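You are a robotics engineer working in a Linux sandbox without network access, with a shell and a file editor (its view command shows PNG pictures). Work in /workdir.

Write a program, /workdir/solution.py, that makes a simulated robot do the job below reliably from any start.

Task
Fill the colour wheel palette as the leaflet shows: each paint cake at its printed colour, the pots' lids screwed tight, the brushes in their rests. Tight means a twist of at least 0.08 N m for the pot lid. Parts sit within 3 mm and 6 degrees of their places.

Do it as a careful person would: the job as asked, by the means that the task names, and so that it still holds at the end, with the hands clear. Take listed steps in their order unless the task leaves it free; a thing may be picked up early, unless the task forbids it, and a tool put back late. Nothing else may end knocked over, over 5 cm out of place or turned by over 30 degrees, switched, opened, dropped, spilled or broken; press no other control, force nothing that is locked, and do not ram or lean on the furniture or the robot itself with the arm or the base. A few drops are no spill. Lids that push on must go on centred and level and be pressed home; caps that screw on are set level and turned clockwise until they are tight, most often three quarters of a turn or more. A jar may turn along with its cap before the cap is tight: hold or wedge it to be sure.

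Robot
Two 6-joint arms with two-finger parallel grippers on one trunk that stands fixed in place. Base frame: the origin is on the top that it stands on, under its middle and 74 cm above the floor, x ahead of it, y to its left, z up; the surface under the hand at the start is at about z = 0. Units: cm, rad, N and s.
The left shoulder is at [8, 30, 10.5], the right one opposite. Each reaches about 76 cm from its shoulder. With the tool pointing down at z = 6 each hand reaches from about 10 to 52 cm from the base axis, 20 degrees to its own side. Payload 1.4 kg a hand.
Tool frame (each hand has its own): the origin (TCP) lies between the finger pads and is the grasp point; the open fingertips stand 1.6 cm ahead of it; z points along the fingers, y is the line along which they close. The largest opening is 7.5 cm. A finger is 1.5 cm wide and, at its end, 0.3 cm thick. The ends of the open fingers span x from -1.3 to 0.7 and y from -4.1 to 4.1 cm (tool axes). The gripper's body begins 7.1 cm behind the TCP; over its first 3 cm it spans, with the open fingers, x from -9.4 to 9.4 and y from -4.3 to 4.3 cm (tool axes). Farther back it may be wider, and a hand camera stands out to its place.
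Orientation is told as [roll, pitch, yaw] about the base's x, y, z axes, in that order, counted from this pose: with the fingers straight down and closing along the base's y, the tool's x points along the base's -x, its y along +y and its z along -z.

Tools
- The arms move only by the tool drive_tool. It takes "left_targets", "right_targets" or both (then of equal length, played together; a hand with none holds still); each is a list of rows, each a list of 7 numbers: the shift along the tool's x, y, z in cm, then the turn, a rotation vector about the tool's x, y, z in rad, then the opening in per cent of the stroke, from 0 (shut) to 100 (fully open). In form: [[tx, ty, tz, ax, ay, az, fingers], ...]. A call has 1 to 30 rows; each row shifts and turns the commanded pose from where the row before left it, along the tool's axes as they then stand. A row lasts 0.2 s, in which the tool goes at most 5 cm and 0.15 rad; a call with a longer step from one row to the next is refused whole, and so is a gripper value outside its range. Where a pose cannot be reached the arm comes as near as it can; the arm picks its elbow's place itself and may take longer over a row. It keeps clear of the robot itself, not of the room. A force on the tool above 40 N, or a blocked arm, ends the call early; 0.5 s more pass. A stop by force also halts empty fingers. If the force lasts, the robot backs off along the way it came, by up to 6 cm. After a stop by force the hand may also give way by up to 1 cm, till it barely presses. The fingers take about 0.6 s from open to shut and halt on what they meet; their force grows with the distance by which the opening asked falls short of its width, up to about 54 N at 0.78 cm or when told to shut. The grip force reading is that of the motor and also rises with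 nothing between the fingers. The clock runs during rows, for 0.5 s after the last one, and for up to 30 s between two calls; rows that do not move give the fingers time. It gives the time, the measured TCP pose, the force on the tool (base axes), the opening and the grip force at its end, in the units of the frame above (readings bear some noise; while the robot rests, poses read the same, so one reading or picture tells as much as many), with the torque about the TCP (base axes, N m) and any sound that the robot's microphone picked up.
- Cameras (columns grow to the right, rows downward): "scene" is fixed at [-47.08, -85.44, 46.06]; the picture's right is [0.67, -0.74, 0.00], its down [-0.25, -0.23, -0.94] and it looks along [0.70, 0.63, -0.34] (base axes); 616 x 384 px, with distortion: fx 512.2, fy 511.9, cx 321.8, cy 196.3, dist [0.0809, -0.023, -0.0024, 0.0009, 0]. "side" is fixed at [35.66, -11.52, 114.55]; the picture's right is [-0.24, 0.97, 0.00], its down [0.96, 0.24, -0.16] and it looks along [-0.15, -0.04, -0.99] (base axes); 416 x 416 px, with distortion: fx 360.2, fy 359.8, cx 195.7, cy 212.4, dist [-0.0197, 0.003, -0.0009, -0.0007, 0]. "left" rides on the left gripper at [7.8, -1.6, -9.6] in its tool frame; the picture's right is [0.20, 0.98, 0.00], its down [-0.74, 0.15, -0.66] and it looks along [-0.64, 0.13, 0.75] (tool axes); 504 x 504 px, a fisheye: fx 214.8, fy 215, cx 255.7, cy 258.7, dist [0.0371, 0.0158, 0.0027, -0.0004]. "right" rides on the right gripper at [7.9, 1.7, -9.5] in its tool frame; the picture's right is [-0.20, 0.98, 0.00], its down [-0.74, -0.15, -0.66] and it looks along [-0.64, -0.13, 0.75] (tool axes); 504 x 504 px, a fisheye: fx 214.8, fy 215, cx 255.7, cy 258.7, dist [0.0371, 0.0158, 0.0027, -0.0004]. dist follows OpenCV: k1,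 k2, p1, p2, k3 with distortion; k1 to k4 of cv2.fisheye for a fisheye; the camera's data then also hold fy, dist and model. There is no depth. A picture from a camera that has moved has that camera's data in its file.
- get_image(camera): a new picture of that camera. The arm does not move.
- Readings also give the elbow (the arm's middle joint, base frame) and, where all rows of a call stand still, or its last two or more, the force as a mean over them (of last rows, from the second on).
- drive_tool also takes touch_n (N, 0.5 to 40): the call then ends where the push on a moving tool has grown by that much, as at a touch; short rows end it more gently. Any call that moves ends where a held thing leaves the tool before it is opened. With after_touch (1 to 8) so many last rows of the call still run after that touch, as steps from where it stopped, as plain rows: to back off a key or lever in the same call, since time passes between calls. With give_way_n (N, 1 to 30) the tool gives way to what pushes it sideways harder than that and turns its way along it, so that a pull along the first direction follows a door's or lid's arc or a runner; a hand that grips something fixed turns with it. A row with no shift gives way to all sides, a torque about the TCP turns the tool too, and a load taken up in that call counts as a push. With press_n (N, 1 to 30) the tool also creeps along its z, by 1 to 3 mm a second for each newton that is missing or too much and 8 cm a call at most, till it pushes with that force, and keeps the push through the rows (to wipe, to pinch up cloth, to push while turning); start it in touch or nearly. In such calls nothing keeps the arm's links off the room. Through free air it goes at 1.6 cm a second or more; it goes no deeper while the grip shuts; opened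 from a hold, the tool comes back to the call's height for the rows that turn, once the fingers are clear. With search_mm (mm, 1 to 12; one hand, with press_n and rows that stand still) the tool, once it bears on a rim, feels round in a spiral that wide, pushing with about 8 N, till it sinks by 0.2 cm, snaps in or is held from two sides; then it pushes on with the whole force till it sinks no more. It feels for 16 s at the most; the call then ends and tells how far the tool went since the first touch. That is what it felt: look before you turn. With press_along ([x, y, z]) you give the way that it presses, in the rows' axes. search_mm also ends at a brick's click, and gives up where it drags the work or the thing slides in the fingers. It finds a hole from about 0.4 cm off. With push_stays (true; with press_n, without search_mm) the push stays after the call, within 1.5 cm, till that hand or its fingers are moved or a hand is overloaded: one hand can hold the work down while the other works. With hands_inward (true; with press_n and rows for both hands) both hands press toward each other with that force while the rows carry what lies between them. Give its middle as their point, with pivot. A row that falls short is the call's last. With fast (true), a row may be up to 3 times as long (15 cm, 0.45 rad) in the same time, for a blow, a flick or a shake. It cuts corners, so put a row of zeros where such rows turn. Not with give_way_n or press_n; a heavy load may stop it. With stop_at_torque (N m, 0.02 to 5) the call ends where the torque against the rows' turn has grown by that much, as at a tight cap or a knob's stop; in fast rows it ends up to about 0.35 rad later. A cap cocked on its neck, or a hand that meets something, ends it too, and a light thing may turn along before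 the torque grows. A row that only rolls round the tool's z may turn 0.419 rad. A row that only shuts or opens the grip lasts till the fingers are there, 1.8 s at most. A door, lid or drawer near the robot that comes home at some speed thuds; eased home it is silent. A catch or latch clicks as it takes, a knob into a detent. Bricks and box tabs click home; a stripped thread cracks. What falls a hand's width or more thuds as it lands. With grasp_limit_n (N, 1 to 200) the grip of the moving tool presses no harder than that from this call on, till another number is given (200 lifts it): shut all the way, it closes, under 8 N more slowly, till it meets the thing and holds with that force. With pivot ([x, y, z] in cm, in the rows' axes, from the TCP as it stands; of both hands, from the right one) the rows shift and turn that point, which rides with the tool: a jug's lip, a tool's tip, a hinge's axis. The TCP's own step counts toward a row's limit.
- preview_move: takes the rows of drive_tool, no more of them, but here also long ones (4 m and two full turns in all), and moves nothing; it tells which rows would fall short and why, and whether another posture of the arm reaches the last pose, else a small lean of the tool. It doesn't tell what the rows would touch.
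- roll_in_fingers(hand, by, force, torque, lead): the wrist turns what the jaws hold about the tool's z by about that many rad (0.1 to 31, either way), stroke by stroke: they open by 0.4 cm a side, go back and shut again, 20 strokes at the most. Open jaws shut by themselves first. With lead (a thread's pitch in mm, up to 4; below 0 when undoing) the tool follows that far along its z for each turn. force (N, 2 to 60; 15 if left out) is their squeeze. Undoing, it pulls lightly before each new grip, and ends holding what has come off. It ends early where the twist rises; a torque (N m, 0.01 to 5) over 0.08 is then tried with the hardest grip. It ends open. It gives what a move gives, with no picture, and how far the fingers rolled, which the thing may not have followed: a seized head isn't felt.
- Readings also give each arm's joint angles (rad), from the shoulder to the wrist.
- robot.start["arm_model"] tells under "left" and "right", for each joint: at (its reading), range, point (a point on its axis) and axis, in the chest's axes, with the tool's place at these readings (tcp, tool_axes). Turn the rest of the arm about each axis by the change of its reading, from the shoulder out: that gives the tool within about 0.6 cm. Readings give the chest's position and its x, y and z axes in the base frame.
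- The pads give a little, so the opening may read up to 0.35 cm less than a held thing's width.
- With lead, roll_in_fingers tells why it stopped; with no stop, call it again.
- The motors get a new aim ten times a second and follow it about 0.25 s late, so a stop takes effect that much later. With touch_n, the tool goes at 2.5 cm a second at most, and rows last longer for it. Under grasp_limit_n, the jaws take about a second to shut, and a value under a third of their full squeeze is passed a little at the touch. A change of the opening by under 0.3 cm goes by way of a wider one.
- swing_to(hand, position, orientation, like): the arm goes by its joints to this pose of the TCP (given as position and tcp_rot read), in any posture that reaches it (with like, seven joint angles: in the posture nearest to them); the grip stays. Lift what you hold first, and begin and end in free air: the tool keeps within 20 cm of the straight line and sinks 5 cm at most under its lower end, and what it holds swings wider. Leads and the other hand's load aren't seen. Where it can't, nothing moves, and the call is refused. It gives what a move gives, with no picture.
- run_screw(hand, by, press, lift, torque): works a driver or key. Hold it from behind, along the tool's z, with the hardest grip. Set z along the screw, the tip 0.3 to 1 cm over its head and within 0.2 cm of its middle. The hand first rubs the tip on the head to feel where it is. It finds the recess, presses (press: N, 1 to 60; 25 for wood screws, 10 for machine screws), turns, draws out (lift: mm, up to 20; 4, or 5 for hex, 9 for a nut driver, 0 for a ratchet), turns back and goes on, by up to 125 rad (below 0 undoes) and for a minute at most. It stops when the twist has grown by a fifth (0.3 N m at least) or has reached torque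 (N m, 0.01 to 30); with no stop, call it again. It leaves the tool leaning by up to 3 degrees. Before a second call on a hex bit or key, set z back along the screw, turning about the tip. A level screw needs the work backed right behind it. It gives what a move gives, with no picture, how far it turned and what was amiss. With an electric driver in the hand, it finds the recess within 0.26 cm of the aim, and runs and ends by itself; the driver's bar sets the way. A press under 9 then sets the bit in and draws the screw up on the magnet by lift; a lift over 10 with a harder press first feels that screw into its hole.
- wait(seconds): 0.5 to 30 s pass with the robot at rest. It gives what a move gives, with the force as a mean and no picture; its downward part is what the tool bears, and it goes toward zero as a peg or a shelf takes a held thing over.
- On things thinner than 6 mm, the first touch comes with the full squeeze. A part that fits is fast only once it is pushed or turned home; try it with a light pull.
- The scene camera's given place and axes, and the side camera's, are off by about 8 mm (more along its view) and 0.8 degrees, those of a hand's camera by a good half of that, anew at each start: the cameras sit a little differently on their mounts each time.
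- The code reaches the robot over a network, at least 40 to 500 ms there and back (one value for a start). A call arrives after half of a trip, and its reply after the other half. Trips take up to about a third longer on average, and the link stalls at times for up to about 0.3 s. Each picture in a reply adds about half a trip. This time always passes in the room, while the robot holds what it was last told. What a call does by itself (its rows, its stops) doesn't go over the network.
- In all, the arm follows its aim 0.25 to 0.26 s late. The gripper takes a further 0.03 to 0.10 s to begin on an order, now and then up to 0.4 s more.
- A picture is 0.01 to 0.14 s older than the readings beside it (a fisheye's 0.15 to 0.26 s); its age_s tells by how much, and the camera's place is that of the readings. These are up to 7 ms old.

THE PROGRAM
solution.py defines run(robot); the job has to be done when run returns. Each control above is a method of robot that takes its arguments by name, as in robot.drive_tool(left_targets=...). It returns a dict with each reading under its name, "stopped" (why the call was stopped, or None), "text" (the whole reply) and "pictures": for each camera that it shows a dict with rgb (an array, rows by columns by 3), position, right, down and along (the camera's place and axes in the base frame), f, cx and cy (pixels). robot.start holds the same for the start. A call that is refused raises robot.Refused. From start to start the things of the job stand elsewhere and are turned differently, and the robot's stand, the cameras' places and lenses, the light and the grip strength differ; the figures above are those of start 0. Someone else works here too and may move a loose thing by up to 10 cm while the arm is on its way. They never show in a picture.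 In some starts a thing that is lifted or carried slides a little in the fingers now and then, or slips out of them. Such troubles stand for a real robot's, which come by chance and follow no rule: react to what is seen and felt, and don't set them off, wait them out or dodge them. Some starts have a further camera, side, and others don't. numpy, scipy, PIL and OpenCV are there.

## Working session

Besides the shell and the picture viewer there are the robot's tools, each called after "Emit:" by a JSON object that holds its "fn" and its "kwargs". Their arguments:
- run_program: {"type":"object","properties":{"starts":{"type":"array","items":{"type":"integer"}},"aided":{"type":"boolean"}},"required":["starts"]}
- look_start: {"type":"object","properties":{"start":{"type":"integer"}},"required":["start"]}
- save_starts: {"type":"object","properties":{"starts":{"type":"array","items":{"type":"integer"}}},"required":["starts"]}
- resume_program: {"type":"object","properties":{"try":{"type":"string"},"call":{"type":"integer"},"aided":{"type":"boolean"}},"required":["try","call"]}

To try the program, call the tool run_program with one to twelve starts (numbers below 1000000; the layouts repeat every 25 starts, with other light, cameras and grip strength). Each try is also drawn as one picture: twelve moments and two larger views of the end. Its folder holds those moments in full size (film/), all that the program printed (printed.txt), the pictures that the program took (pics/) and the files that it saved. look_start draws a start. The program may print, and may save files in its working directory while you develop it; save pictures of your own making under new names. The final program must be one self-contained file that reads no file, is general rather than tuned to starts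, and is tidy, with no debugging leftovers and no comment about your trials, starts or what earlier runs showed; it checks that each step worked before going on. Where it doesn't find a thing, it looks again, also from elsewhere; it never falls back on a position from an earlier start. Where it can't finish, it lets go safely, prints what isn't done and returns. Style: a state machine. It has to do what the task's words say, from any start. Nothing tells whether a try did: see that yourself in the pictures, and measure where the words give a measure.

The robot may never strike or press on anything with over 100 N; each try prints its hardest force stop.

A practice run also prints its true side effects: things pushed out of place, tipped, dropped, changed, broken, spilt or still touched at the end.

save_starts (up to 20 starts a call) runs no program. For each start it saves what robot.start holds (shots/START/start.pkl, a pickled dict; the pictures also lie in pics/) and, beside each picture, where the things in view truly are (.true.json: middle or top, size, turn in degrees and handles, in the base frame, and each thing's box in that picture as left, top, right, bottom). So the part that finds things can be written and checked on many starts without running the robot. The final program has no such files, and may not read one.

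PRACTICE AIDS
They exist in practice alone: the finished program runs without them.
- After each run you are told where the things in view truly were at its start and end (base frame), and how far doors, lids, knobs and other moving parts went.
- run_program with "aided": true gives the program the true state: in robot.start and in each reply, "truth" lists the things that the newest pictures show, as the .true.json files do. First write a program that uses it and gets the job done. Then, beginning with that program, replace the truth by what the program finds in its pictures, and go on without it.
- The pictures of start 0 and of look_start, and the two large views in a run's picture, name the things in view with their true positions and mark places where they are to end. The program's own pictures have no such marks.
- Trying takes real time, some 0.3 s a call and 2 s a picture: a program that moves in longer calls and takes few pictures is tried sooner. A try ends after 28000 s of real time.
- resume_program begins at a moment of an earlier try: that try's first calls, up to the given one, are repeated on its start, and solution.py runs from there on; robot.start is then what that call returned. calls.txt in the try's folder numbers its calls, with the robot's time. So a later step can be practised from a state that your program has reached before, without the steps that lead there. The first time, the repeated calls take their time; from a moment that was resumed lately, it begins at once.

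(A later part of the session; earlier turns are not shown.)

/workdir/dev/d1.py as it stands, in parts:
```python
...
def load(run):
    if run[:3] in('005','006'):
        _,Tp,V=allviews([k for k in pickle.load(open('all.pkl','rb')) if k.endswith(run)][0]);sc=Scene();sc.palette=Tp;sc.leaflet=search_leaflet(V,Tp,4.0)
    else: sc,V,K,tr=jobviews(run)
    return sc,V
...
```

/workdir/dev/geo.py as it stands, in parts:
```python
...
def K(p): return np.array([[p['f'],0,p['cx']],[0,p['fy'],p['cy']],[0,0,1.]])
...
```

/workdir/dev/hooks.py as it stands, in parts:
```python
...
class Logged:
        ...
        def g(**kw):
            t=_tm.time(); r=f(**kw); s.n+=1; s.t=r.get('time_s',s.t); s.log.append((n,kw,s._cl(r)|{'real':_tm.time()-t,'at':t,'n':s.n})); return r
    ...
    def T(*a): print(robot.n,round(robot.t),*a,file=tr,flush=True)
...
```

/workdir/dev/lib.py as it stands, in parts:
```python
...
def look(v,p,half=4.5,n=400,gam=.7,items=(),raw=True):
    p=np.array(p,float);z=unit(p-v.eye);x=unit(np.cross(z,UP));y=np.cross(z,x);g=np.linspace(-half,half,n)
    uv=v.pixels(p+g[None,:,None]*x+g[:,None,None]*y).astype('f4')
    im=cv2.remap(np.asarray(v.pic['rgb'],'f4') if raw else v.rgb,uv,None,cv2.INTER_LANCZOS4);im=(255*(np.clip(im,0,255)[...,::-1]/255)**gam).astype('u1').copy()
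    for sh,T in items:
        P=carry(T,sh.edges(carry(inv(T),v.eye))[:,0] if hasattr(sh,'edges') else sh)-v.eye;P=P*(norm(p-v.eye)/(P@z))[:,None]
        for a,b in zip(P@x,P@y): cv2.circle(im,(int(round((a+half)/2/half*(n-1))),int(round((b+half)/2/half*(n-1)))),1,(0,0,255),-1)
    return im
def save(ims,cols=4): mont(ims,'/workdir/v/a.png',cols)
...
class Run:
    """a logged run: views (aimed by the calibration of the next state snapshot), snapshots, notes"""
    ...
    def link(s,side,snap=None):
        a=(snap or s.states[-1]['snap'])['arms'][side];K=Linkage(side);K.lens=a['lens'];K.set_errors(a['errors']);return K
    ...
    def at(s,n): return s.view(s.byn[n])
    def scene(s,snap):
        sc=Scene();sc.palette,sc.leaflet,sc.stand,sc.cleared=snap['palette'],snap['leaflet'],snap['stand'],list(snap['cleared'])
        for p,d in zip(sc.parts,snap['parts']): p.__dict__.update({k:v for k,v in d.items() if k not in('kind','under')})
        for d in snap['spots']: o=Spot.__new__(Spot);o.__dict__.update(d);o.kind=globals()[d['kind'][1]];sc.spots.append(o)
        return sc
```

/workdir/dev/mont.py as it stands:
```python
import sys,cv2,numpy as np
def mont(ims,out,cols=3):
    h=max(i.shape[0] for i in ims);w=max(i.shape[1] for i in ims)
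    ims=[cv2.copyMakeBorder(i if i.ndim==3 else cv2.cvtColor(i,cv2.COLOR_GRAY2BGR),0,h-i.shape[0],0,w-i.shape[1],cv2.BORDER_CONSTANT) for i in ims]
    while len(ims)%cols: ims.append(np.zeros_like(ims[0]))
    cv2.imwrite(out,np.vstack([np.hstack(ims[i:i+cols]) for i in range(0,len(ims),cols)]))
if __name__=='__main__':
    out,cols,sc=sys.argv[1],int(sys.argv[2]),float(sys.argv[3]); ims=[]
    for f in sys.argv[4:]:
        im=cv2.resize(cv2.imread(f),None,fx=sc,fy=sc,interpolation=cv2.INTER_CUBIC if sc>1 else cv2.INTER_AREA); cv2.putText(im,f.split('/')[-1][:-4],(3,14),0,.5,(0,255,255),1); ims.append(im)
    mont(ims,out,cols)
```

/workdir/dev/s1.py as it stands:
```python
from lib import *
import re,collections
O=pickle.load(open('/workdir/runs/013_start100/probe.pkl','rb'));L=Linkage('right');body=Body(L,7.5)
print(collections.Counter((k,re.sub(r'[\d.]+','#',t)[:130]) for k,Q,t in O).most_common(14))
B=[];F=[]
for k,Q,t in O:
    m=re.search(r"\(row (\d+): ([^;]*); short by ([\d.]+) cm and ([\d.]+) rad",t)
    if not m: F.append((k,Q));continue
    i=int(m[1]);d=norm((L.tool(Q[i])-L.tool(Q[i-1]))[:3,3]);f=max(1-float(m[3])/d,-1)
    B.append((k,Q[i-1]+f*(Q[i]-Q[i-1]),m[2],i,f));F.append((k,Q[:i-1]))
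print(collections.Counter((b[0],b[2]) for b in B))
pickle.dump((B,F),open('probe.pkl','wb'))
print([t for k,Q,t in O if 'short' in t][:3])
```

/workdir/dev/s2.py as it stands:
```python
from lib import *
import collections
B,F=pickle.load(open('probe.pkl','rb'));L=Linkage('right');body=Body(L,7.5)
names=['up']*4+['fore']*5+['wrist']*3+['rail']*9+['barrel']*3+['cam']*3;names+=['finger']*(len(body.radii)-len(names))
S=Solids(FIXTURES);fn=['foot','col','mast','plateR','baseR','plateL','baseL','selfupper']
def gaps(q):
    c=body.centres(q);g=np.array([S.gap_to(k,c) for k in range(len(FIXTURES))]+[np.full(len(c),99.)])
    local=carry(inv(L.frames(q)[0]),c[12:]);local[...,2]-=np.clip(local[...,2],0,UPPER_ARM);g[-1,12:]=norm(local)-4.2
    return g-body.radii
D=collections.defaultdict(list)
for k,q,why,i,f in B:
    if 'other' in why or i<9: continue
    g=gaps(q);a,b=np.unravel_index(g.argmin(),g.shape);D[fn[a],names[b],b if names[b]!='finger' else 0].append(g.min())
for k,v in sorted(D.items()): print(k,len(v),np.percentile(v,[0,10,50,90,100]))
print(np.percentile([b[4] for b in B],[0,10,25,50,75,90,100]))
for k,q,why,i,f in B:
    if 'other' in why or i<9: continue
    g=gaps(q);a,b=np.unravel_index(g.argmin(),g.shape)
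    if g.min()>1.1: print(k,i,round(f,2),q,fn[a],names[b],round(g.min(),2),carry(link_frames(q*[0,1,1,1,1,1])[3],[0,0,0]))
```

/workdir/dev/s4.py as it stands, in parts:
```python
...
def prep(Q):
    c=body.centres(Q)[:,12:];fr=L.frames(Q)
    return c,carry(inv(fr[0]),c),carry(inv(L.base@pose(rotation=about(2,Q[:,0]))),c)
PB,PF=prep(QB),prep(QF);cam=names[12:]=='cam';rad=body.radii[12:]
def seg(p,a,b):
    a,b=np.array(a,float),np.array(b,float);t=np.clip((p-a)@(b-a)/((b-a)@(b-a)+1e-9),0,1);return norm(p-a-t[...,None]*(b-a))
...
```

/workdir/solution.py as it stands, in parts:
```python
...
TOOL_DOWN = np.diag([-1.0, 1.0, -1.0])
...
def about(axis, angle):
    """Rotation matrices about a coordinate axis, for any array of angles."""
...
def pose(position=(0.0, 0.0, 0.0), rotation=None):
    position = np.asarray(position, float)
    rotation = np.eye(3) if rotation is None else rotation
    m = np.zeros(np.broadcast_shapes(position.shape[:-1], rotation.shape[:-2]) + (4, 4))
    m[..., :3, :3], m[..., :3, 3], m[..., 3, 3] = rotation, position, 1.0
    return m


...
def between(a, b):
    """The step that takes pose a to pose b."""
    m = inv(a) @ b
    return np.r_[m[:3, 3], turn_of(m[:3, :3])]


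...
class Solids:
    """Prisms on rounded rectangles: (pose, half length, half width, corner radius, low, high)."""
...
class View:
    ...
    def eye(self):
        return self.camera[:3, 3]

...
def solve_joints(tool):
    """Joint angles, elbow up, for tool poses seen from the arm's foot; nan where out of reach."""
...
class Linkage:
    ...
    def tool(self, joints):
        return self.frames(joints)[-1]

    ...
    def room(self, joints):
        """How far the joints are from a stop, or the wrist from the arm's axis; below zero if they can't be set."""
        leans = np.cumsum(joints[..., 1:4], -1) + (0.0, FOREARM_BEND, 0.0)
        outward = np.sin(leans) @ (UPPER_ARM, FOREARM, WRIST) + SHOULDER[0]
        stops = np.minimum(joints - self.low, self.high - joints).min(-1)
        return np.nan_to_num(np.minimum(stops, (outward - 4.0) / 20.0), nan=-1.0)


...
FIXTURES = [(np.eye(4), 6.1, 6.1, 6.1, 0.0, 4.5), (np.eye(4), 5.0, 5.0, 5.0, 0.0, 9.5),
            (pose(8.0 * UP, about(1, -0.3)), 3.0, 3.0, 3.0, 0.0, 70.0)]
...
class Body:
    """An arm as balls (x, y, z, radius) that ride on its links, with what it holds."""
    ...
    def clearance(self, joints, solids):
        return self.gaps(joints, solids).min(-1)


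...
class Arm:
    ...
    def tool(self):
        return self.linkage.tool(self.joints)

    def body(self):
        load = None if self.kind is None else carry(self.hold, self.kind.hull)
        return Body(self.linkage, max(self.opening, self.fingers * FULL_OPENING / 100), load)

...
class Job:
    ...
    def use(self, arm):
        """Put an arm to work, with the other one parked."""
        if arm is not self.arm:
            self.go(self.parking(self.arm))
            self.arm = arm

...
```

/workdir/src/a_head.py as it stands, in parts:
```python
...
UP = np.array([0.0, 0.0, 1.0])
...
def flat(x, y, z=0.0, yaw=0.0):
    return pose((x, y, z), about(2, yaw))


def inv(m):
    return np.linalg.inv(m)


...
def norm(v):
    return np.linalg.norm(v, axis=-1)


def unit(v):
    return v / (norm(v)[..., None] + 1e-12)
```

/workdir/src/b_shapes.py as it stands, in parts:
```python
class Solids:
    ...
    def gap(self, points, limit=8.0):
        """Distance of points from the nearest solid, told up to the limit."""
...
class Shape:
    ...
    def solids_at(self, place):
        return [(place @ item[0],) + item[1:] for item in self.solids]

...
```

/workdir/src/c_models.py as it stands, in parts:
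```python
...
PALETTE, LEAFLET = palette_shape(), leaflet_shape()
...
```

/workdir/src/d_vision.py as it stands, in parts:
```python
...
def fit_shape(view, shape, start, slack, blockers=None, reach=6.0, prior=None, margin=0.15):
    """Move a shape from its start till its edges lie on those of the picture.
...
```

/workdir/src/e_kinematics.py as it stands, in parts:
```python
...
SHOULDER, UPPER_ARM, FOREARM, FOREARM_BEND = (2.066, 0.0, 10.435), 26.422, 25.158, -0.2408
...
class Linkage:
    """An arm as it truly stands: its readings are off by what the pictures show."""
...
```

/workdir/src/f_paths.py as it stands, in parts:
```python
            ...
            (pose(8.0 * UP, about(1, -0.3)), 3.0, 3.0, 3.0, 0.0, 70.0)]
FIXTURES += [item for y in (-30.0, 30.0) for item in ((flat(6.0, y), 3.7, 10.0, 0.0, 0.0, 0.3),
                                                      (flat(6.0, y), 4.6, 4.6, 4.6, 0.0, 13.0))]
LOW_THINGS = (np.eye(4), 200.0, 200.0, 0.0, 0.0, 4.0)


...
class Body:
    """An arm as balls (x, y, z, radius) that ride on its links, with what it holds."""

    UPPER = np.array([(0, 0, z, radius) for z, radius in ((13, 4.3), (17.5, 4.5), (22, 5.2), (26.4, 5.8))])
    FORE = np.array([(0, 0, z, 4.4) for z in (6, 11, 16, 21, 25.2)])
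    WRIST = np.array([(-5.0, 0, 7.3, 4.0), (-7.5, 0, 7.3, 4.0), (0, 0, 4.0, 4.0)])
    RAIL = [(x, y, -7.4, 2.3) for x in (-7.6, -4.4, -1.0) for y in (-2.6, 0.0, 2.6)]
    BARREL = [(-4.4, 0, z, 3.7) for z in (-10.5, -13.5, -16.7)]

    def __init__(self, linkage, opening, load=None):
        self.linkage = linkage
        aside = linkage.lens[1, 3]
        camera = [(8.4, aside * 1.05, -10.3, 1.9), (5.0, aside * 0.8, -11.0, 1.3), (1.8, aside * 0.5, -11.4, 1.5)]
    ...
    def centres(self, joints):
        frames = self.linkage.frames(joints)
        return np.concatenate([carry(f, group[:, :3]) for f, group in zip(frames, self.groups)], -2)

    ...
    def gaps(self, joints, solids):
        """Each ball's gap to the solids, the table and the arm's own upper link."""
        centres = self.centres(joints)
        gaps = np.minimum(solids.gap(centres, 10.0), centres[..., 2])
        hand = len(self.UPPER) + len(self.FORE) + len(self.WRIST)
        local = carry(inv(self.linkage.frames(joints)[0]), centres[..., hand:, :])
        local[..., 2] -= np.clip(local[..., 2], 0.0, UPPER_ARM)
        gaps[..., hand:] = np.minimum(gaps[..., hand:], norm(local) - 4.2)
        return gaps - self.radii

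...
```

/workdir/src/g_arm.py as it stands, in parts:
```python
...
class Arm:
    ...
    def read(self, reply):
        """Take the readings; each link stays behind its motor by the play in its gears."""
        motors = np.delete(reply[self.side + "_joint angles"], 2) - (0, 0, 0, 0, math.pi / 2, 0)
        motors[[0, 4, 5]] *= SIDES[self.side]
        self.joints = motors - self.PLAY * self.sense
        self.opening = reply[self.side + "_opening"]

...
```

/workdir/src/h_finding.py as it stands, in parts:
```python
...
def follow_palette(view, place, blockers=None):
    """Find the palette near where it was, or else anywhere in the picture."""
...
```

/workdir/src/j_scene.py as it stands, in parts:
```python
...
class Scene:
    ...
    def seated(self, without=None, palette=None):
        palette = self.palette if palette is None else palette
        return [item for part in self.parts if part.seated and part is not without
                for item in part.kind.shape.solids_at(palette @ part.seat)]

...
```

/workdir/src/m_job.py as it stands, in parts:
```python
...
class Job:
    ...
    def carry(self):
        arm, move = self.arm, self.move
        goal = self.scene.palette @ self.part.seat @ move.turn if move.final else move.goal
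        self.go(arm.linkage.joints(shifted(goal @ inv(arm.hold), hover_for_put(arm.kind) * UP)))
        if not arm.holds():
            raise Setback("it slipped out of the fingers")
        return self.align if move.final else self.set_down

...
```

```bash
cd /workdir/dev; cat >> s4.py <<'E'
print('----')
def G(x,P):
    c,u,s=P;r=rad+cam*x[0]
    w=np.stack([abs(c[...,0]-6),abs(abs(c[...,1])-30),c[...,2]],-1)
    d=w-(x[4],x[1],x[9]);box=norm(np.maximum(d,0))+np.minimum(d.max(-1),0)
    return np.stack([box-x[2]-r,seg(u,(0,0,0),(0,0,26))-x[3]-r,seg(s,(x[5],-x[7],x[6]),(x[5],x[7],x[6]))-x[8]-r]).min(-1)
for h in(2,6):
  x0=np.array([0,10,1,3.5,3.7,2,10.4,1,4.8,h]);x=least_squares(res,x0,loss='soft_l1',f_scale=.3).x
  print(x);g=G(x,PB)
  for k in range(3): m=g.argmin(0)==k;print(k,m.sum(),np.percentile(g.min(0)[m],[0,10,50,90,100]) if m.any() else '')
  print(np.percentile(G(x,PF).min(0),[0,1,5,10]))
  print(G(x,prep(np.array([[-1.085,-0.275,2.306,1.248,-0.034,0.361]]))).T)
E
python s4.py | sed -n '/----/,$p'
```

```text
----
[-0.32   8.595  2.435  3.504  1.639  1.598 10.328  0.     5.348  4.238]
0 50 [-1.945 -0.485  0.076  0.577  0.758]
1 37 [-0.59  -0.38   0.015  0.81   1.187]
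2 113 [-0.874 -0.369  0.027  0.389  0.815]
[-1.116 -0.02   0.494  0.833]
[[0.142 3.872 3.522]]
[-0.241  9.855  0.728  3.437  3.243  1.805 10.327  0.     5.153  5.342]
0 48 [-1.498 -0.64  -0.03   0.602  0.859]
1 39 [-0.602 -0.368  0.003  0.791  1.175]
2 113 [-0.896 -0.345 -0.006  0.385  0.839]
[-0.668 -0.007  0.512  0.813]
[[-0.205  3.86   3.517]]
```

```bash
cd /workdir; cat > dev/x_probe2.py <<'E'


def _prepare(job):
    import pickle
    robot=job.robot;out=[]
    def go():
        arm=job.arms['right'];L=arm.nominal;rng=np.random.default_rng(2)
        def P(s,r,z,p,roll=0,tilt=0): return solve_joints(pose(about(2,s)@(r,0,z),about(2,s)@about(1,-p)@TOOL_DOWN@about(0,tilt)@about(2,roll)))
        job.use(job.arms['left']);job.use(arm)
        job.go(P(0,16,16,0.1));job.go(P(1.3,16,16,0.1));job.go(P(2.8,16,16,0.1));job.go(P(2.8,30,16,0.2))
        H=arm.aim;body=Body(L,7.5);fx=Solids(FIXTURES[:3])
        while len(out)<600:
            kind=len(out)%2;roll=rng.uniform(-2,2);tilt=rng.uniform(-.6,.6)*(rng.random()<.6)
            s=rng.uniform(1.7,2.05);r=rng.uniform(22,52);z=rng.uniform(2,22) if kind else rng.uniform(2,6);p=rng.uniform(-.2,.8);b=P(s,r,z,p,roll,tilt)
            a=b+np.eye(6)[0]*(2.75-b[0])
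            if not(L.room(a)>.03 and L.room(b)>.03) or body.clearance(b,fx)>0: continue
            Q=np.r_[np.linspace(H,a,8),np.linspace(a,b,24)[1:]];T=L.tool(Q)
            try: r=robot._r.preview_move(right_targets=[[*map(float,between(x,y)),100.] for x,y in zip(T,T[1:])])
            except robot.Refused as e: _T(e);continue
            out.append((kind,Q,r['text']))
        pickle.dump(out,open('probe.pkl','wb'))
    job.run=go
E
cat src/[a-z]_*.py dev/x_probe2.py dev/hooks.py > solution.py
```

```text
(no output)
```

Emit:
{"fn": "run_program", "kwargs": {"starts": [100], "aided": true}}

```text
start 100: the program ran to its end; ended at 90 s after 606 calls; force stops 0; side effects: none; picture: runs/014_start100/film.png
truly, at the start (base frame, cm): colour wheel palette middle [31.7, -18.6, 1.3], turned -88.0 degrees; yellow paint cake middle [44.3, 13.0, 0.9], turned 129.0 degrees; orange paint cake middle [29.4, 6.1, 0.9], turned -100.0 degrees; red paint cake middle [13.3, -38.4, 0.9], turned -7.0 degrees; pink paint cake middle [24.4, 23.9, 0.9], turned 141.0 degrees; purple paint cake middle [15.5, 21.6, 0.9], turned -1.0 degrees; blue paint cake middle [14.9, 11.1, 0.9], turned 111.0 degrees; teal paint cake middle [22.0, -45.0, 0.9], turned 97.0 degrees; green paint cake middle [13.3, -49.4, 0.9], turned 43.0 degrees; white paint cake middle [37.2, 2.8, 0.9], turned -62.0 degrees; black paint cake middle [37.4, 10.0, 0.9], turned 84.0 degrees; brown paint cake middle [23.0, 15.2, 0.9], turned -107.0 degrees; grey paint cake middle [10.5, -4.7, 0.9], turned -102.0 degrees; mixing dish middle [47.2, 4.7, 1.0], turned -122.0 degrees; water pot middle [31.4, -44.6, 2.5], turned -94.0 degrees; water pot middle [34.0, -51.2, 2.5], turned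 -87.0 degrees
truly, at the end (base frame, cm): colour wheel palette middle [31.7, -18.6, 1.3], turned -88.0 degrees; yellow paint cake middle [44.3, 13.0, 0.9], turned 129.0 degrees; orange paint cake middle [29.4, 6.1, 0.9], turned -100.0 degrees; red paint cake middle [13.3, -38.4, 0.9], turned -7.0 degrees; pink paint cake middle [24.4, 23.9, 0.9], turned 141.0 degrees; purple paint cake middle [15.5, 21.6, 0.9], turned -1.0 degrees; blue paint cake middle [14.9, 11.1, 0.9], turned 111.0 degrees; teal paint cake middle [22.0, -45.0, 0.9], turned 97.0 degrees; green paint cake middle [13.3, -49.4, 0.9], turned 43.0 degrees; white paint cake middle [37.2, 2.8, 0.9], turned -62.0 degrees; black paint cake middle [37.4, 10.0, 0.9], turned 84.0 degrees; brown paint cake middle [23.0, 15.2, 0.9], turned -107.0 degrees; grey paint cake middle [10.5, -4.7, 0.9], turned -102.0 degrees; mixing dish middle [47.2, 4.7, 1.0], turned -122.0 degrees; water pot middle [31.4, -44.6, 2.5], turned -94.0 degrees; water pot middle [34.0, -51.2, 2.5], turned -87.0 degrees
real 294 cpu 4 calls 6 pics 0
```

```bash
cd /workdir/dev; cp probe.pkl probe1.pkl; sed -i 's/013_start100/014_start100/' s1.py; python s1.py | cut -c1-400 | sed -n 2p; python s2.py | head -30
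```

```text
Counter({(1, "the arm would meet the robot's body"): 294, (0, "the arm would meet the robot's body"): 290})
('col', 'cam', np.int64(24)) 11 [-2.378 -1.863 -1.639 -0.24   1.131]
('col', 'finger', 0) 32 [-1.678 -1.465 -1.043 -0.546 -0.208]
('col', 'rail', np.int64(13)) 1 [-1.127 -1.127 -1.127 -1.127 -1.127]
('col', 'rail', np.int64(14)) 2 [-1.698 -1.611 -1.267 -0.923 -0.837]
('col', 'rail', np.int64(18)) 1 [-1.542 -1.542 -1.542 -1.542 -1.542]
('foot', 'cam', np.int64(24)) 3 [-0.679 -0.658 -0.574 -0.451 -0.42 ]
('foot', 'finger', 0) 28 [-1.051 -0.661 -0.427  0.141  0.556]
('mast', 'cam', np.int64(24)) 47 [-1.956 -1.53  -1.037 -0.476  2.082]
('mast', 'cam', np.int64(25)) 3 [-1.626 -1.547 -1.23  -0.794 -0.685]
('mast', 'cam', np.int64(26)) 2 [-1.945 -1.909 -1.765 -1.621 -1.585]
('mast', 'finger', 0) 32 [-1.273 -0.953 -0.591 -0.349 -0.301]
('mast', 'fore', np.int64(4)) 5 [2.497 2.499 2.546 2.633 2.646]
('mast', 'fore', np.int64(5)) 28 [-0.867 -0.798 -0.548  1.755  2.422]
('mast', 'fore', np.int64(6)) 87 [-0.848 -0.558  0.496  1.219  1.454]
('mast', 'fore', np.int64(7)) 80 [0.31  0.396 0.743 1.274 1.478]
('mast', 'fore', np.int64(8)) 95 [-1.312 -1.11  -0.785 -0.069  0.4  ]
('mast', 'rail', np.int64(12)) 5 [-1.517 -1.319 -0.723  0.035  0.487]
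('mast', 'rail', np.int64(13)) 4 [-1.454 -1.402 -1.227 -1.098 -1.066]
('mast', 'rail', np.int64(14)) 7 [-1.67  -1.427 -1.069 -0.337  0.24 ]
('mast', 'rail', np.int64(18)) 6 [-1.441 -1.405 -1.103 -0.711 -0.496]
('mast', 'up', np.int64(3)) 1 [2.979 2.979 2.979 2.979 2.979]
('mast', 'wrist', np.int64(9)) 30 [-1.657 -1.499 -1.06  -0.766 -0.37 ]
('mast', 'wrist', np.int64(10)) 65 [-2.312 -1.862 -1.488 -1.003  0.001]
('mast', 'wrist', np.int64(11)) 9 [-0.869 -0.791 -0.616 -0.499 -0.464]
[-0.431 -0.067  0.006  0.257  0.493  0.671  0.831]
0 20 0.02 [ 2.244  0.859  1.035  1.258 -0.451  0.265] mast fore 1.98 [42.677  8.298  3.817]
1 19 0.77 [ 2.258  0.908  0.915  1.118 -0.248  1.091] mast fore 2.5 [50.545  7.878  3.923]
1 25 0.03 [2.256 0.421 1.556 0.806 0.369 0.623] mast fore 1.31 [42.688 -3.618  6.839]
1 18 0.43 [ 2.247  0.445  1.572  0.905 -0.218  0.533] mast fore 1.38 [39.412  5.793  5.739]
1 19 0.12 [ 2.261  0.896  0.986  1.143 -0.411  1.625] mast fore 2.65 [50.456 10.683  4.472]
```

```bash
cd /workdir/dev; cat > s5.py <<'E'
from lib import *
L=Linkage('right');body=Body(L,7.5)
B=pickle.load(open('probe.pkl','rb'))[0];S=Solids(FIXTURES[:3])
rows=[]
for k,q,why,i,f in B:
    if i<9: continue
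    c=body.centres(q);g=S.gap(c,10.)-body.radii;b=g.argmin();rows.append((b,*c[b],g[b],*q))
rows=np.array(rows)
for lo in range(0,44,3):
    m=(rows[:,3]>=lo)&(rows[:,3]<lo+3)
    if m.any(): w=rows[m][rows[m][:,4].argmax()];print(lo,m.sum(),np.percentile(rows[m,4],[0,50,90,100]),w[:4],w[5:])
E
python s5.py
```

```text
0 5 [-1.051 -0.615 -0.588 -0.586] [30.    -5.035 -2.526  2.773] [ 2.454  0.149  2.251  0.542  0.66  -1.344]
3 30 [-1.509 -0.424  0.136  0.556] [34.    -6.243  2.631  3.356] [2.219 0.5   1.612 1.024 0.407 0.163]
6 21 [-2.378 -1.303 -0.837 -0.681] [104.     -4.321  -3.48    8.162] [ 2.157  0.184  2.024  0.982 -0.003 -0.428]
9 35 [-1.936 -0.91  -0.416  1.131] [24.    -7.594 -2.613  9.155] [ 2.225  0.414  1.753  0.628  0.024 -0.594]
12 29 [-1.714 -1.063 -0.508  0.487] [12.    -8.118  0.17  14.671] [2.225 0.325 1.764 0.956 0.617 1.899]
15 25 [-1.844 -0.96  -0.451  2.082] [24.    -9.545  0.747 15.364] [ 2.262  0.886  1.077  1.399  0.434 -0.569]
18 19 [-2.26  -1.262 -0.592 -0.277] [ 8.    -9.456 -4.077 18.804] [ 2.108  0.349  2.174  0.151 -0.709  1.317]
21 56 [-1.751 -0.965  0.084  2.979] [  3.    -10.173 -10.516  22.93 ] [2.264 1.078 0.591 1.418 0.018 0.901]
24 90 [-2.067 -0.453  1.122  2.646] [  4.    -12.255  -7.877  26.519] [ 2.261  0.896  0.986  1.143 -0.411  1.625]
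27 127 [-1.886 -0.201  1.027  1.66 ] [  5.    -14.968  -3.307  27.844] [2.237 0.916 0.776 1.455 0.    1.786]
30 69 [-2.097  0.276  1.211  1.396] [  7.    -15.191  -3.904  30.439] [2.253 0.427 1.578 1.136 0.5   1.9  ]
33 43 [-2.312 -0.253  1.325  1.478] [  7.    -16.446  -3.772  33.969] [2.279 0.449 1.376 1.121 0.37  1.361]
36 17 [-1.598 -0.619  0.725  1.288] [  7.    -16.648  -4.342  36.357] [ 2.294  0.44   1.275  1.092  0.035 -1.595]
39 14 [-1.606 -0.764 -0.335  1.078] [  7.    -17.456  -4.836  40.867] [ 2.321  0.498  0.963  1.364  0.034 -1.311]
42 4 [-1.101 -0.586 -0.238 -0.172] [  8.    -17.882  -3.683  44.764] [ 2.308  0.402  1.     1.196 -0.006  0.098]
```

```bash
cd /workdir; python - <<'E'
p='src/f_paths.py';s=open(p).read()
s=s.replace("FORE = np.array([(0, 0, z, 4.4) for z in (6, 11, 16, 21, 25.2)])","FORE = np.array([(0.245 * z - 6.2, 0, z, 4.4) for z in (1.5, 6, 11, 16, 21, 25.2)])")
s=s.replace('''FIXTURES += [item for y in (-30.0, 30.0) for item in ((flat(6.0, y), 3.7, 10.0, 0.0, 0.0, 0.3),
                                                      (flat(6.0, y), 4.6, 4.6, 4.6, 0.0, 13.0))]
''','''FIXTURES += [item for y in (-30.0, 30.0) for item in ((flat(6.0, y), 3.7, 10.0, 0.0, 0.0, 0.3),
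                                                      (flat(6.0, y), 4.6, 4.6, 4.6, 0.0, 13.0))]
KEEP_OUTS = [(flat(6.0, y), 4.4, 11.0, 0.5, 0.0, 6.7) for y in (-30.0, 30.0)]
''')
s=s.replace('''        local[..., 2] -= np.clip(local[..., 2], 0.0, UPPER_ARM)
        gaps[..., hand:] = np.minimum(gaps[..., hand:], norm(local) - 4.2)
''','''        from_shoulder = norm(local) - 5.8
        local[..., 2] -= np.clip(local[..., 2], 0.0, UPPER_ARM)
        gaps[..., hand:] = np.minimum(gaps[..., hand:], np.minimum(norm(local) - 4.4, from_shoulder))
''')
open(p,'w').write(s)
E
cd dev; cat > s6.py <<'E'
from lib import *
import collections
L=Linkage('right');body=Body(L,7.5)
names=np.array(['up']*4+['fore']*6+['wrist']*3+['rail']*9+['barrel']*3+['cam']*3+['finger']*(len(body.radii)-28))
S=Solids(FIXTURES+KEEP_OUTS)
for f in('probe1.pkl','probe.pkl'):
  D=collections.defaultdict(list)
  for k,q,why,i,f in pickle.load(open(f,'rb'))[0]:
    if i<9 or 'other' in why or f<-.05: continue
    g=body.gaps(q,S);b=g.argmin();D[names[b],'mast' if Solids(FIXTURES[:3]).gap(body.centres(q))[b]-body.radii[b]<g[b]+.01 else 'self'].append(g[b])
  for k,v in sorted(D.items()): print(k,len(v),np.percentile(v,[0,10,50,90,97,100]))
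  print()
E
python s6.py
```

```text
(np.str_('barrel'), 'mast') 3 [-2.059 -1.999 -1.759 -0.715 -0.532 -0.454]
(np.str_('cam'), 'mast') 49 [-2.114 -1.856 -1.375 -0.872 -0.846 -0.829]
(np.str_('cam'), 'self') 60 [-2.002 -1.651 -1.159 -0.352 -0.214 -0.029]
(np.str_('finger'), 'mast') 185 [-1.626 -1.183 -0.713 -0.297 -0.176  0.169]
(np.str_('finger'), 'self') 139 [-1.371 -1.176 -0.826 -0.33   0.059  0.441]
(np.str_('fore'), 'mast') 14 [-2.715 -2.292 -0.98  -0.768 -0.663 -0.622]
(np.str_('rail'), 'mast') 36 [-2.004 -1.695 -1.059 -0.641 -0.572 -0.406]
(np.str_('rail'), 'self') 4 [-1.258 -1.256 -1.184 -0.871 -0.798 -0.767]
(np.str_('wrist'), 'mast') 68 [-3.011 -2.639 -1.946 -1.045 -0.919 -0.829]

(np.str_('cam'), 'mast') 42 [-2.378 -1.849 -1.267 -0.575 -0.421  0.319]
(np.str_('cam'), 'self') 2 [-1.693 -1.559 -1.024 -0.49  -0.396 -0.356]
(np.str_('finger'), 'mast') 65 [-1.509 -1.234 -0.592 -0.316 -0.111  0.159]
(np.str_('finger'), 'self') 42 [-2.014 -1.369 -0.554  0.618  1.119  1.542]
(np.str_('fore'), 'mast') 250 [-1.664 -1.218 -0.264  0.755  1.014  1.738]
(np.str_('rail'), 'mast') 20 [-1.698 -1.555 -1.098 -0.627 -0.18   0.24 ]
(np.str_('wrist'), 'mast') 91 [-2.26  -1.751 -1.264 -0.67  -0.436 -0.131]
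```

```bash
cd /workdir; sed -i 's/FORE = np.array(\[(0.245 \* z - 6.2, 0, z, 4.4)/FORE = np.array([(0.245 * z - 6.2, 0, z, 5.0)/' src/f_paths.py; cd dev; cat > t.py <<'E'
from lib import *
for name in ('011_start100','011_start101','011_start119','011_start120'):
  R=Run(name);print(name);N={d['n']:d for d in R.notes}
  for s,nx in zip(R.states,R.states[1:]):
    if s['name']!='insert': continue
    sn=s['snap'];a=sn['arms'][sn['arm']];K=R.link(sn['arm']);p=sn['parts'][sn['part']];seat=sn['local']@p['seat'];d=N[s['n']+1];r=R.calls[d['n']][2];r0=R.calls[s['n']][2]
    rad=unit((seat[:3,3]-K.base[:3,3])*(1,1,0));Fr=pose(seat[:3,3],np.c_[rad,np.cross(UP,rad),UP])
    o=lambda q:carry(inv(Fr),(K.tool(q)@a['hold'])[:3,3])
    z=[t['centre'][2] for t in r['truth'] if norm(np.array(t['centre'][:2])-seat[:2,3])<2.5 and 'pal' not in t['name']]
    print(s['n'],p['name'],sn['arm'][0],'q2 %.2f'%d['q0'][2],o(d['q0']).round(2),o(d['q']).round(2),(d['aim']-d['q'])*1e3//1,r[sn['arm']+'_wrist_force'],z,'FAIL' if nx['name']=='recover' else '')
E
python t.py
```

```text
011_start100
84 pink l q2 0.75 [ 0.01 -0.02  1.01] [0.26 0.01 0.59] [  4.  24.  11. -18.  -7.   6.] [-0.6, -0.1, 1.5] [2.8] FAIL
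125 pink l q2 0.81 [-0.09  0.02  0.79] [0.33 0.03 0.77] [ 3. 30. -1. -8.  8.  5.] [-1.7, 2.6, 0.6] [2.9] FAIL
141 pink l q2 0.78 [-0.   -0.01  1.  ] [ 0.15 -0.01  0.49] [  4.  28.  -2. -12.  -7.  -5.] [-2.6, 7.1, -0.5] [2.7] FAIL
161 pink l q2 0.78 [ 0.12 -0.01  0.97] [ 0.02 -0.03  0.11] [  4. -24.   0. -13.   9.  -1.] [2.7, -8.2, 0.3] [2.3] 
263 white l q2 1.05 [ 0.11 -0.04  0.91] [-0.06  0.    0.25] [  8.  17.   2. -17.  -5.  10.] [0.1, -1.3, 1.2] [2.4] 
289 dish l q2 1.02 [0.12 0.02 0.99] [ 0.1   0.07 -0.04] [  3.  11.   6. -12.  -7.   6.] [1.3, -1.8, 2.2] [2.3] 
011_start101
77 pink r q2 2.34 [-0.01  0.01  0.94] [-0.05  0.01  0.33] [  3.  29.  22. -33.  -6.   3.] [-2.8, -1.8, 8.4] [2.4] 
110 red r q2 1.81 [ 0.09 -0.08  0.9 ] [-0.05  0.03  0.09] [  6.  18.  15. -18.  -8.  10.] [-0.2, -0.9, 4.6] [2.3] 
163 white r q2 1.07 [-0.02  0.02  0.88] [ 0.05 -0.    0.54] [ -3.  29.   7. -17.   8.  -3.] [-2.6, -0.1, 2.8] [2.6] FAIL
180 white r q2 1.05 [-0.01  0.02  0.89] [0.03 0.02 0.37] [  4.  29.   8. -16.  -6.   6.] [-2.0, -0.1, 2.3] [2.5] FAIL
203 white r q2 1.04 [ 0.07 -0.07  0.86] [0.05 0.02 0.  ] [  6.  23.  10. -15.  -6.  19.] [0.5, 1.2, 2.2] [2.2] 
245 dish l q2 1.49 [0.04 0.   0.86] [0.18 0.02 0.25] [  3.  26.   6. -12.   6.   4.] [0.4, -0.2, 1.9] [2.7] 
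263 sponge r q2 2.09 [ 0.1  -0.04  1.15] [-0.05 -0.01  0.55] [  8.  28.  27. -35.   5.   4.] [-1.9, 0.9, 7.0] [] FAIL
276 sponge r q2 2.09 [ 0.11 -0.04  1.07] [-0.06 -0.06  0.59] [ 13.  27.  26. -34.  -9.   5.] [-1.2, -0.3, 7.0] [] FAIL
284 sponge r q2 2.08 [0.09 0.03 1.01] [-0.02  0.06  0.06] [ -6.   9.  23. -23.  -8.  -8.] [0.4, 1.5, 3.8] [] 
311 brush r q2 2.23 [0.11 0.03 0.93] [-0.    0.04  0.1 ] [ -3.  19.  20. -21. -10.   6.] [-0.4, -0.6, 6.0] [] 
327 brush r q2 2.17 [0.05 0.06 0.9 ] [-0.17 -0.13 -0.25] [ -6.  16.  17. -20. -13.  -7.] [0.5, 0.6, 4.2] [] 
376 pot r q2 1.28 [0.02 0.03 1.6 ] [-0.01  0.11 -0.05] [ -4.  17.  20. -19.  10.   1.] [0.8, 0.7, 3.3] [3.8] 
393 pot r q2 1.76 [ 0.05 -0.06  1.57] [0.04 0.04 0.17] [  7.  12.  27. -30.   9.   5.] [-0.3, -0.5, 3.9] [3.7] 
413 lid r q2 1.23 [-0.04 -0.01  1.34] [-0.02  0.23  0.58] [ -4.  33.  24. -28.  -1.  -1.] [1.3, 0.3, 6.2] [3.7] 
432 lid r q2 1.50 [ 0.08 -0.    1.44] [-0.17 -0.02  0.45] [ -4.  22.  35. -44. -13.  -8.] [2.0, 0.6, 8.7] [3.7] 
011_start119
134 pink r q2 2.21 [ 0.05 -0.02  0.92] [-0.13  0.03  0.02] [  5.  12.  22. -36.  -8.  10.] [-0.7, -1.2, 6.1] [2.1] 
164 red r q2 1.93 [0.08 0.03 0.91] [-0.    0.06  0.16] [-13.   9.   9. -11.   4.   3.] [-1.6, -0.1, 5.3] [2.4] 
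011_start120
104 pink l q2 0.90 [-0.03 -0.04  0.94] [-0.1  -0.07  0.1 ] [  5.  20.  15. -20.   4.  -6.] [0.1, -1.1, 5.4] [2.3] 
124 red r q2 1.74 [ 0.06 -0.01  1.09] [-0.02  0.03  0.2 ] [  4.  30.   9. -22.  -7.  -3.] [-0.2, -0.5, 5.8] [2.3] 
151 white r q2 2.58 [0.19 0.04 1.  ] [-0.14  0.01  0.22] [ -5.   4.   7. -22.  -5. -10.] [-5.0, -1.2, 9.3] [2.5] 
229 dish l q2 1.17 [0.02 0.02 0.93] [-0.06  0.09  0.37] [-13.  19.  18. -13.   4. -14.] [-1.4, 2.9, 5.9] [2.4] FAIL
260 dish l q2 1.14 [-0.03  0.02  0.85] [-0.05  0.02 -0.11] [-11.  10.   3. -14.   4.  -3.] [-1.4, -0.3, 7.1] [2.3] 
294 sponge r q2 1.39 [ 0.1  -0.03  1.01] [0.1  0.34 0.02] [ 6.  7.  2. -3. 16.  8.] [-1.1, -0.9, 3.8] [] 
322 brush r q2 1.71 [0.05 0.03 0.87] [-0.02 -0.25 -0.22] [ -5.   2.  -5.   4.  10. -11.] [-0.9, 0.3, 1.5] [] 
352 brush r q2 1.65 [ 0.04 -0.07  0.87] [-0.01  0.04 -0.11] [ 12.  12. -13.  10.  -8.   7.] [-0.2, -1.3, 2.1] [] 
373 pot r q2 1.83 [ 0.1  -0.05  1.71] [0.03 0.04 0.07] [14.  3. -6. -3. 16.  8.] [0.9, -0.4, 1.5] [3.9] 
407 lid r q2 1.56 [-0.02 -0.05  1.47] [0.13 0.12 0.47] [ 11.  13.   4. -12.  16.   6.] [0.5, 0.2, 5.2] [3.8] 
442 pot r q2 1.70 [0.01 0.08 1.56] [-0.19 -0.01  0.51] [ -3.  20.   3. -19.   1. -19.] [-1.1, -1.4, 2.6] [4.4] 
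481 lid r q2 1.35 [0.12 0.04 1.52] [-0.25  0.16  0.38] [ -3.  11.   6. -17.  25. -13.] [1.3, 0.8, 6.8] [3.7] 
```

```bash
cd /workdir/dev; cat >> lib.py <<'E'
def after(R,n):
    "the snapshot of the first state that begins after call n"
    return next(s['snap'] for s in R.states if s['n']>=n)
def closeup(R,n,half=5,overlay=True,size=500,slack=None):
    v=R.at(n);sn=v.snap;sc=R.scene(sn);p=sc.parts[sn['part']];items=[]
    f=follow_palette(v,sc.palette,Solids(sc.seated()+([] if v.hold is None else p.kind.shape.solids_at(v.tool@v.hold))));P=f.place if f else sc.palette
    nx=after(R,n)['arms'][v.side]
    T=v.tool@nx['hold'] if v.hold is not None else P@p.seat@sn['move']['turn']
    if v.hold is not None: T=fit_shape(v,p.kind.shape,T,slack or [.2,.2,.2,.03,.03,.03]).place
    if overlay: items=[(PALETTE,P),(p.kind.shape,T)]
    im=look(v,carry(T,p.kind.middle),half,size,items=items);cv2.putText(im,'%d %s'%(n,p.name),(5,18),0,.6,(0,255,255),2);return im
E
cat > t.py <<'E'
from lib import *
R=Run('011_start101')
save([closeup(R,n,4.5,o) for o in(0,1) for n in (263,288,376,413)])
E
python t.py
```

```text
Traceback (most recent call last):
  File "/workdir/dev/t.py", line 3, in <module>
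    save([closeup(R,n,4.5,o) for o in(0,1) for n in (263,288,376,413)])
          ~~~~~~~^^^^^^^^^^^
  File "/workdir/dev/lib.py", line 80, in closeup
    v=R.at(n);sn=v.snap;sc=R.scene(sn);p=sc.parts[sn['part']];items=[]
  File "/workdir/dev/lib.py", line 70, in at
    def at(s,n): return s.view(s.byn[n])
                               ~~~~~^^^
KeyError: 376
```

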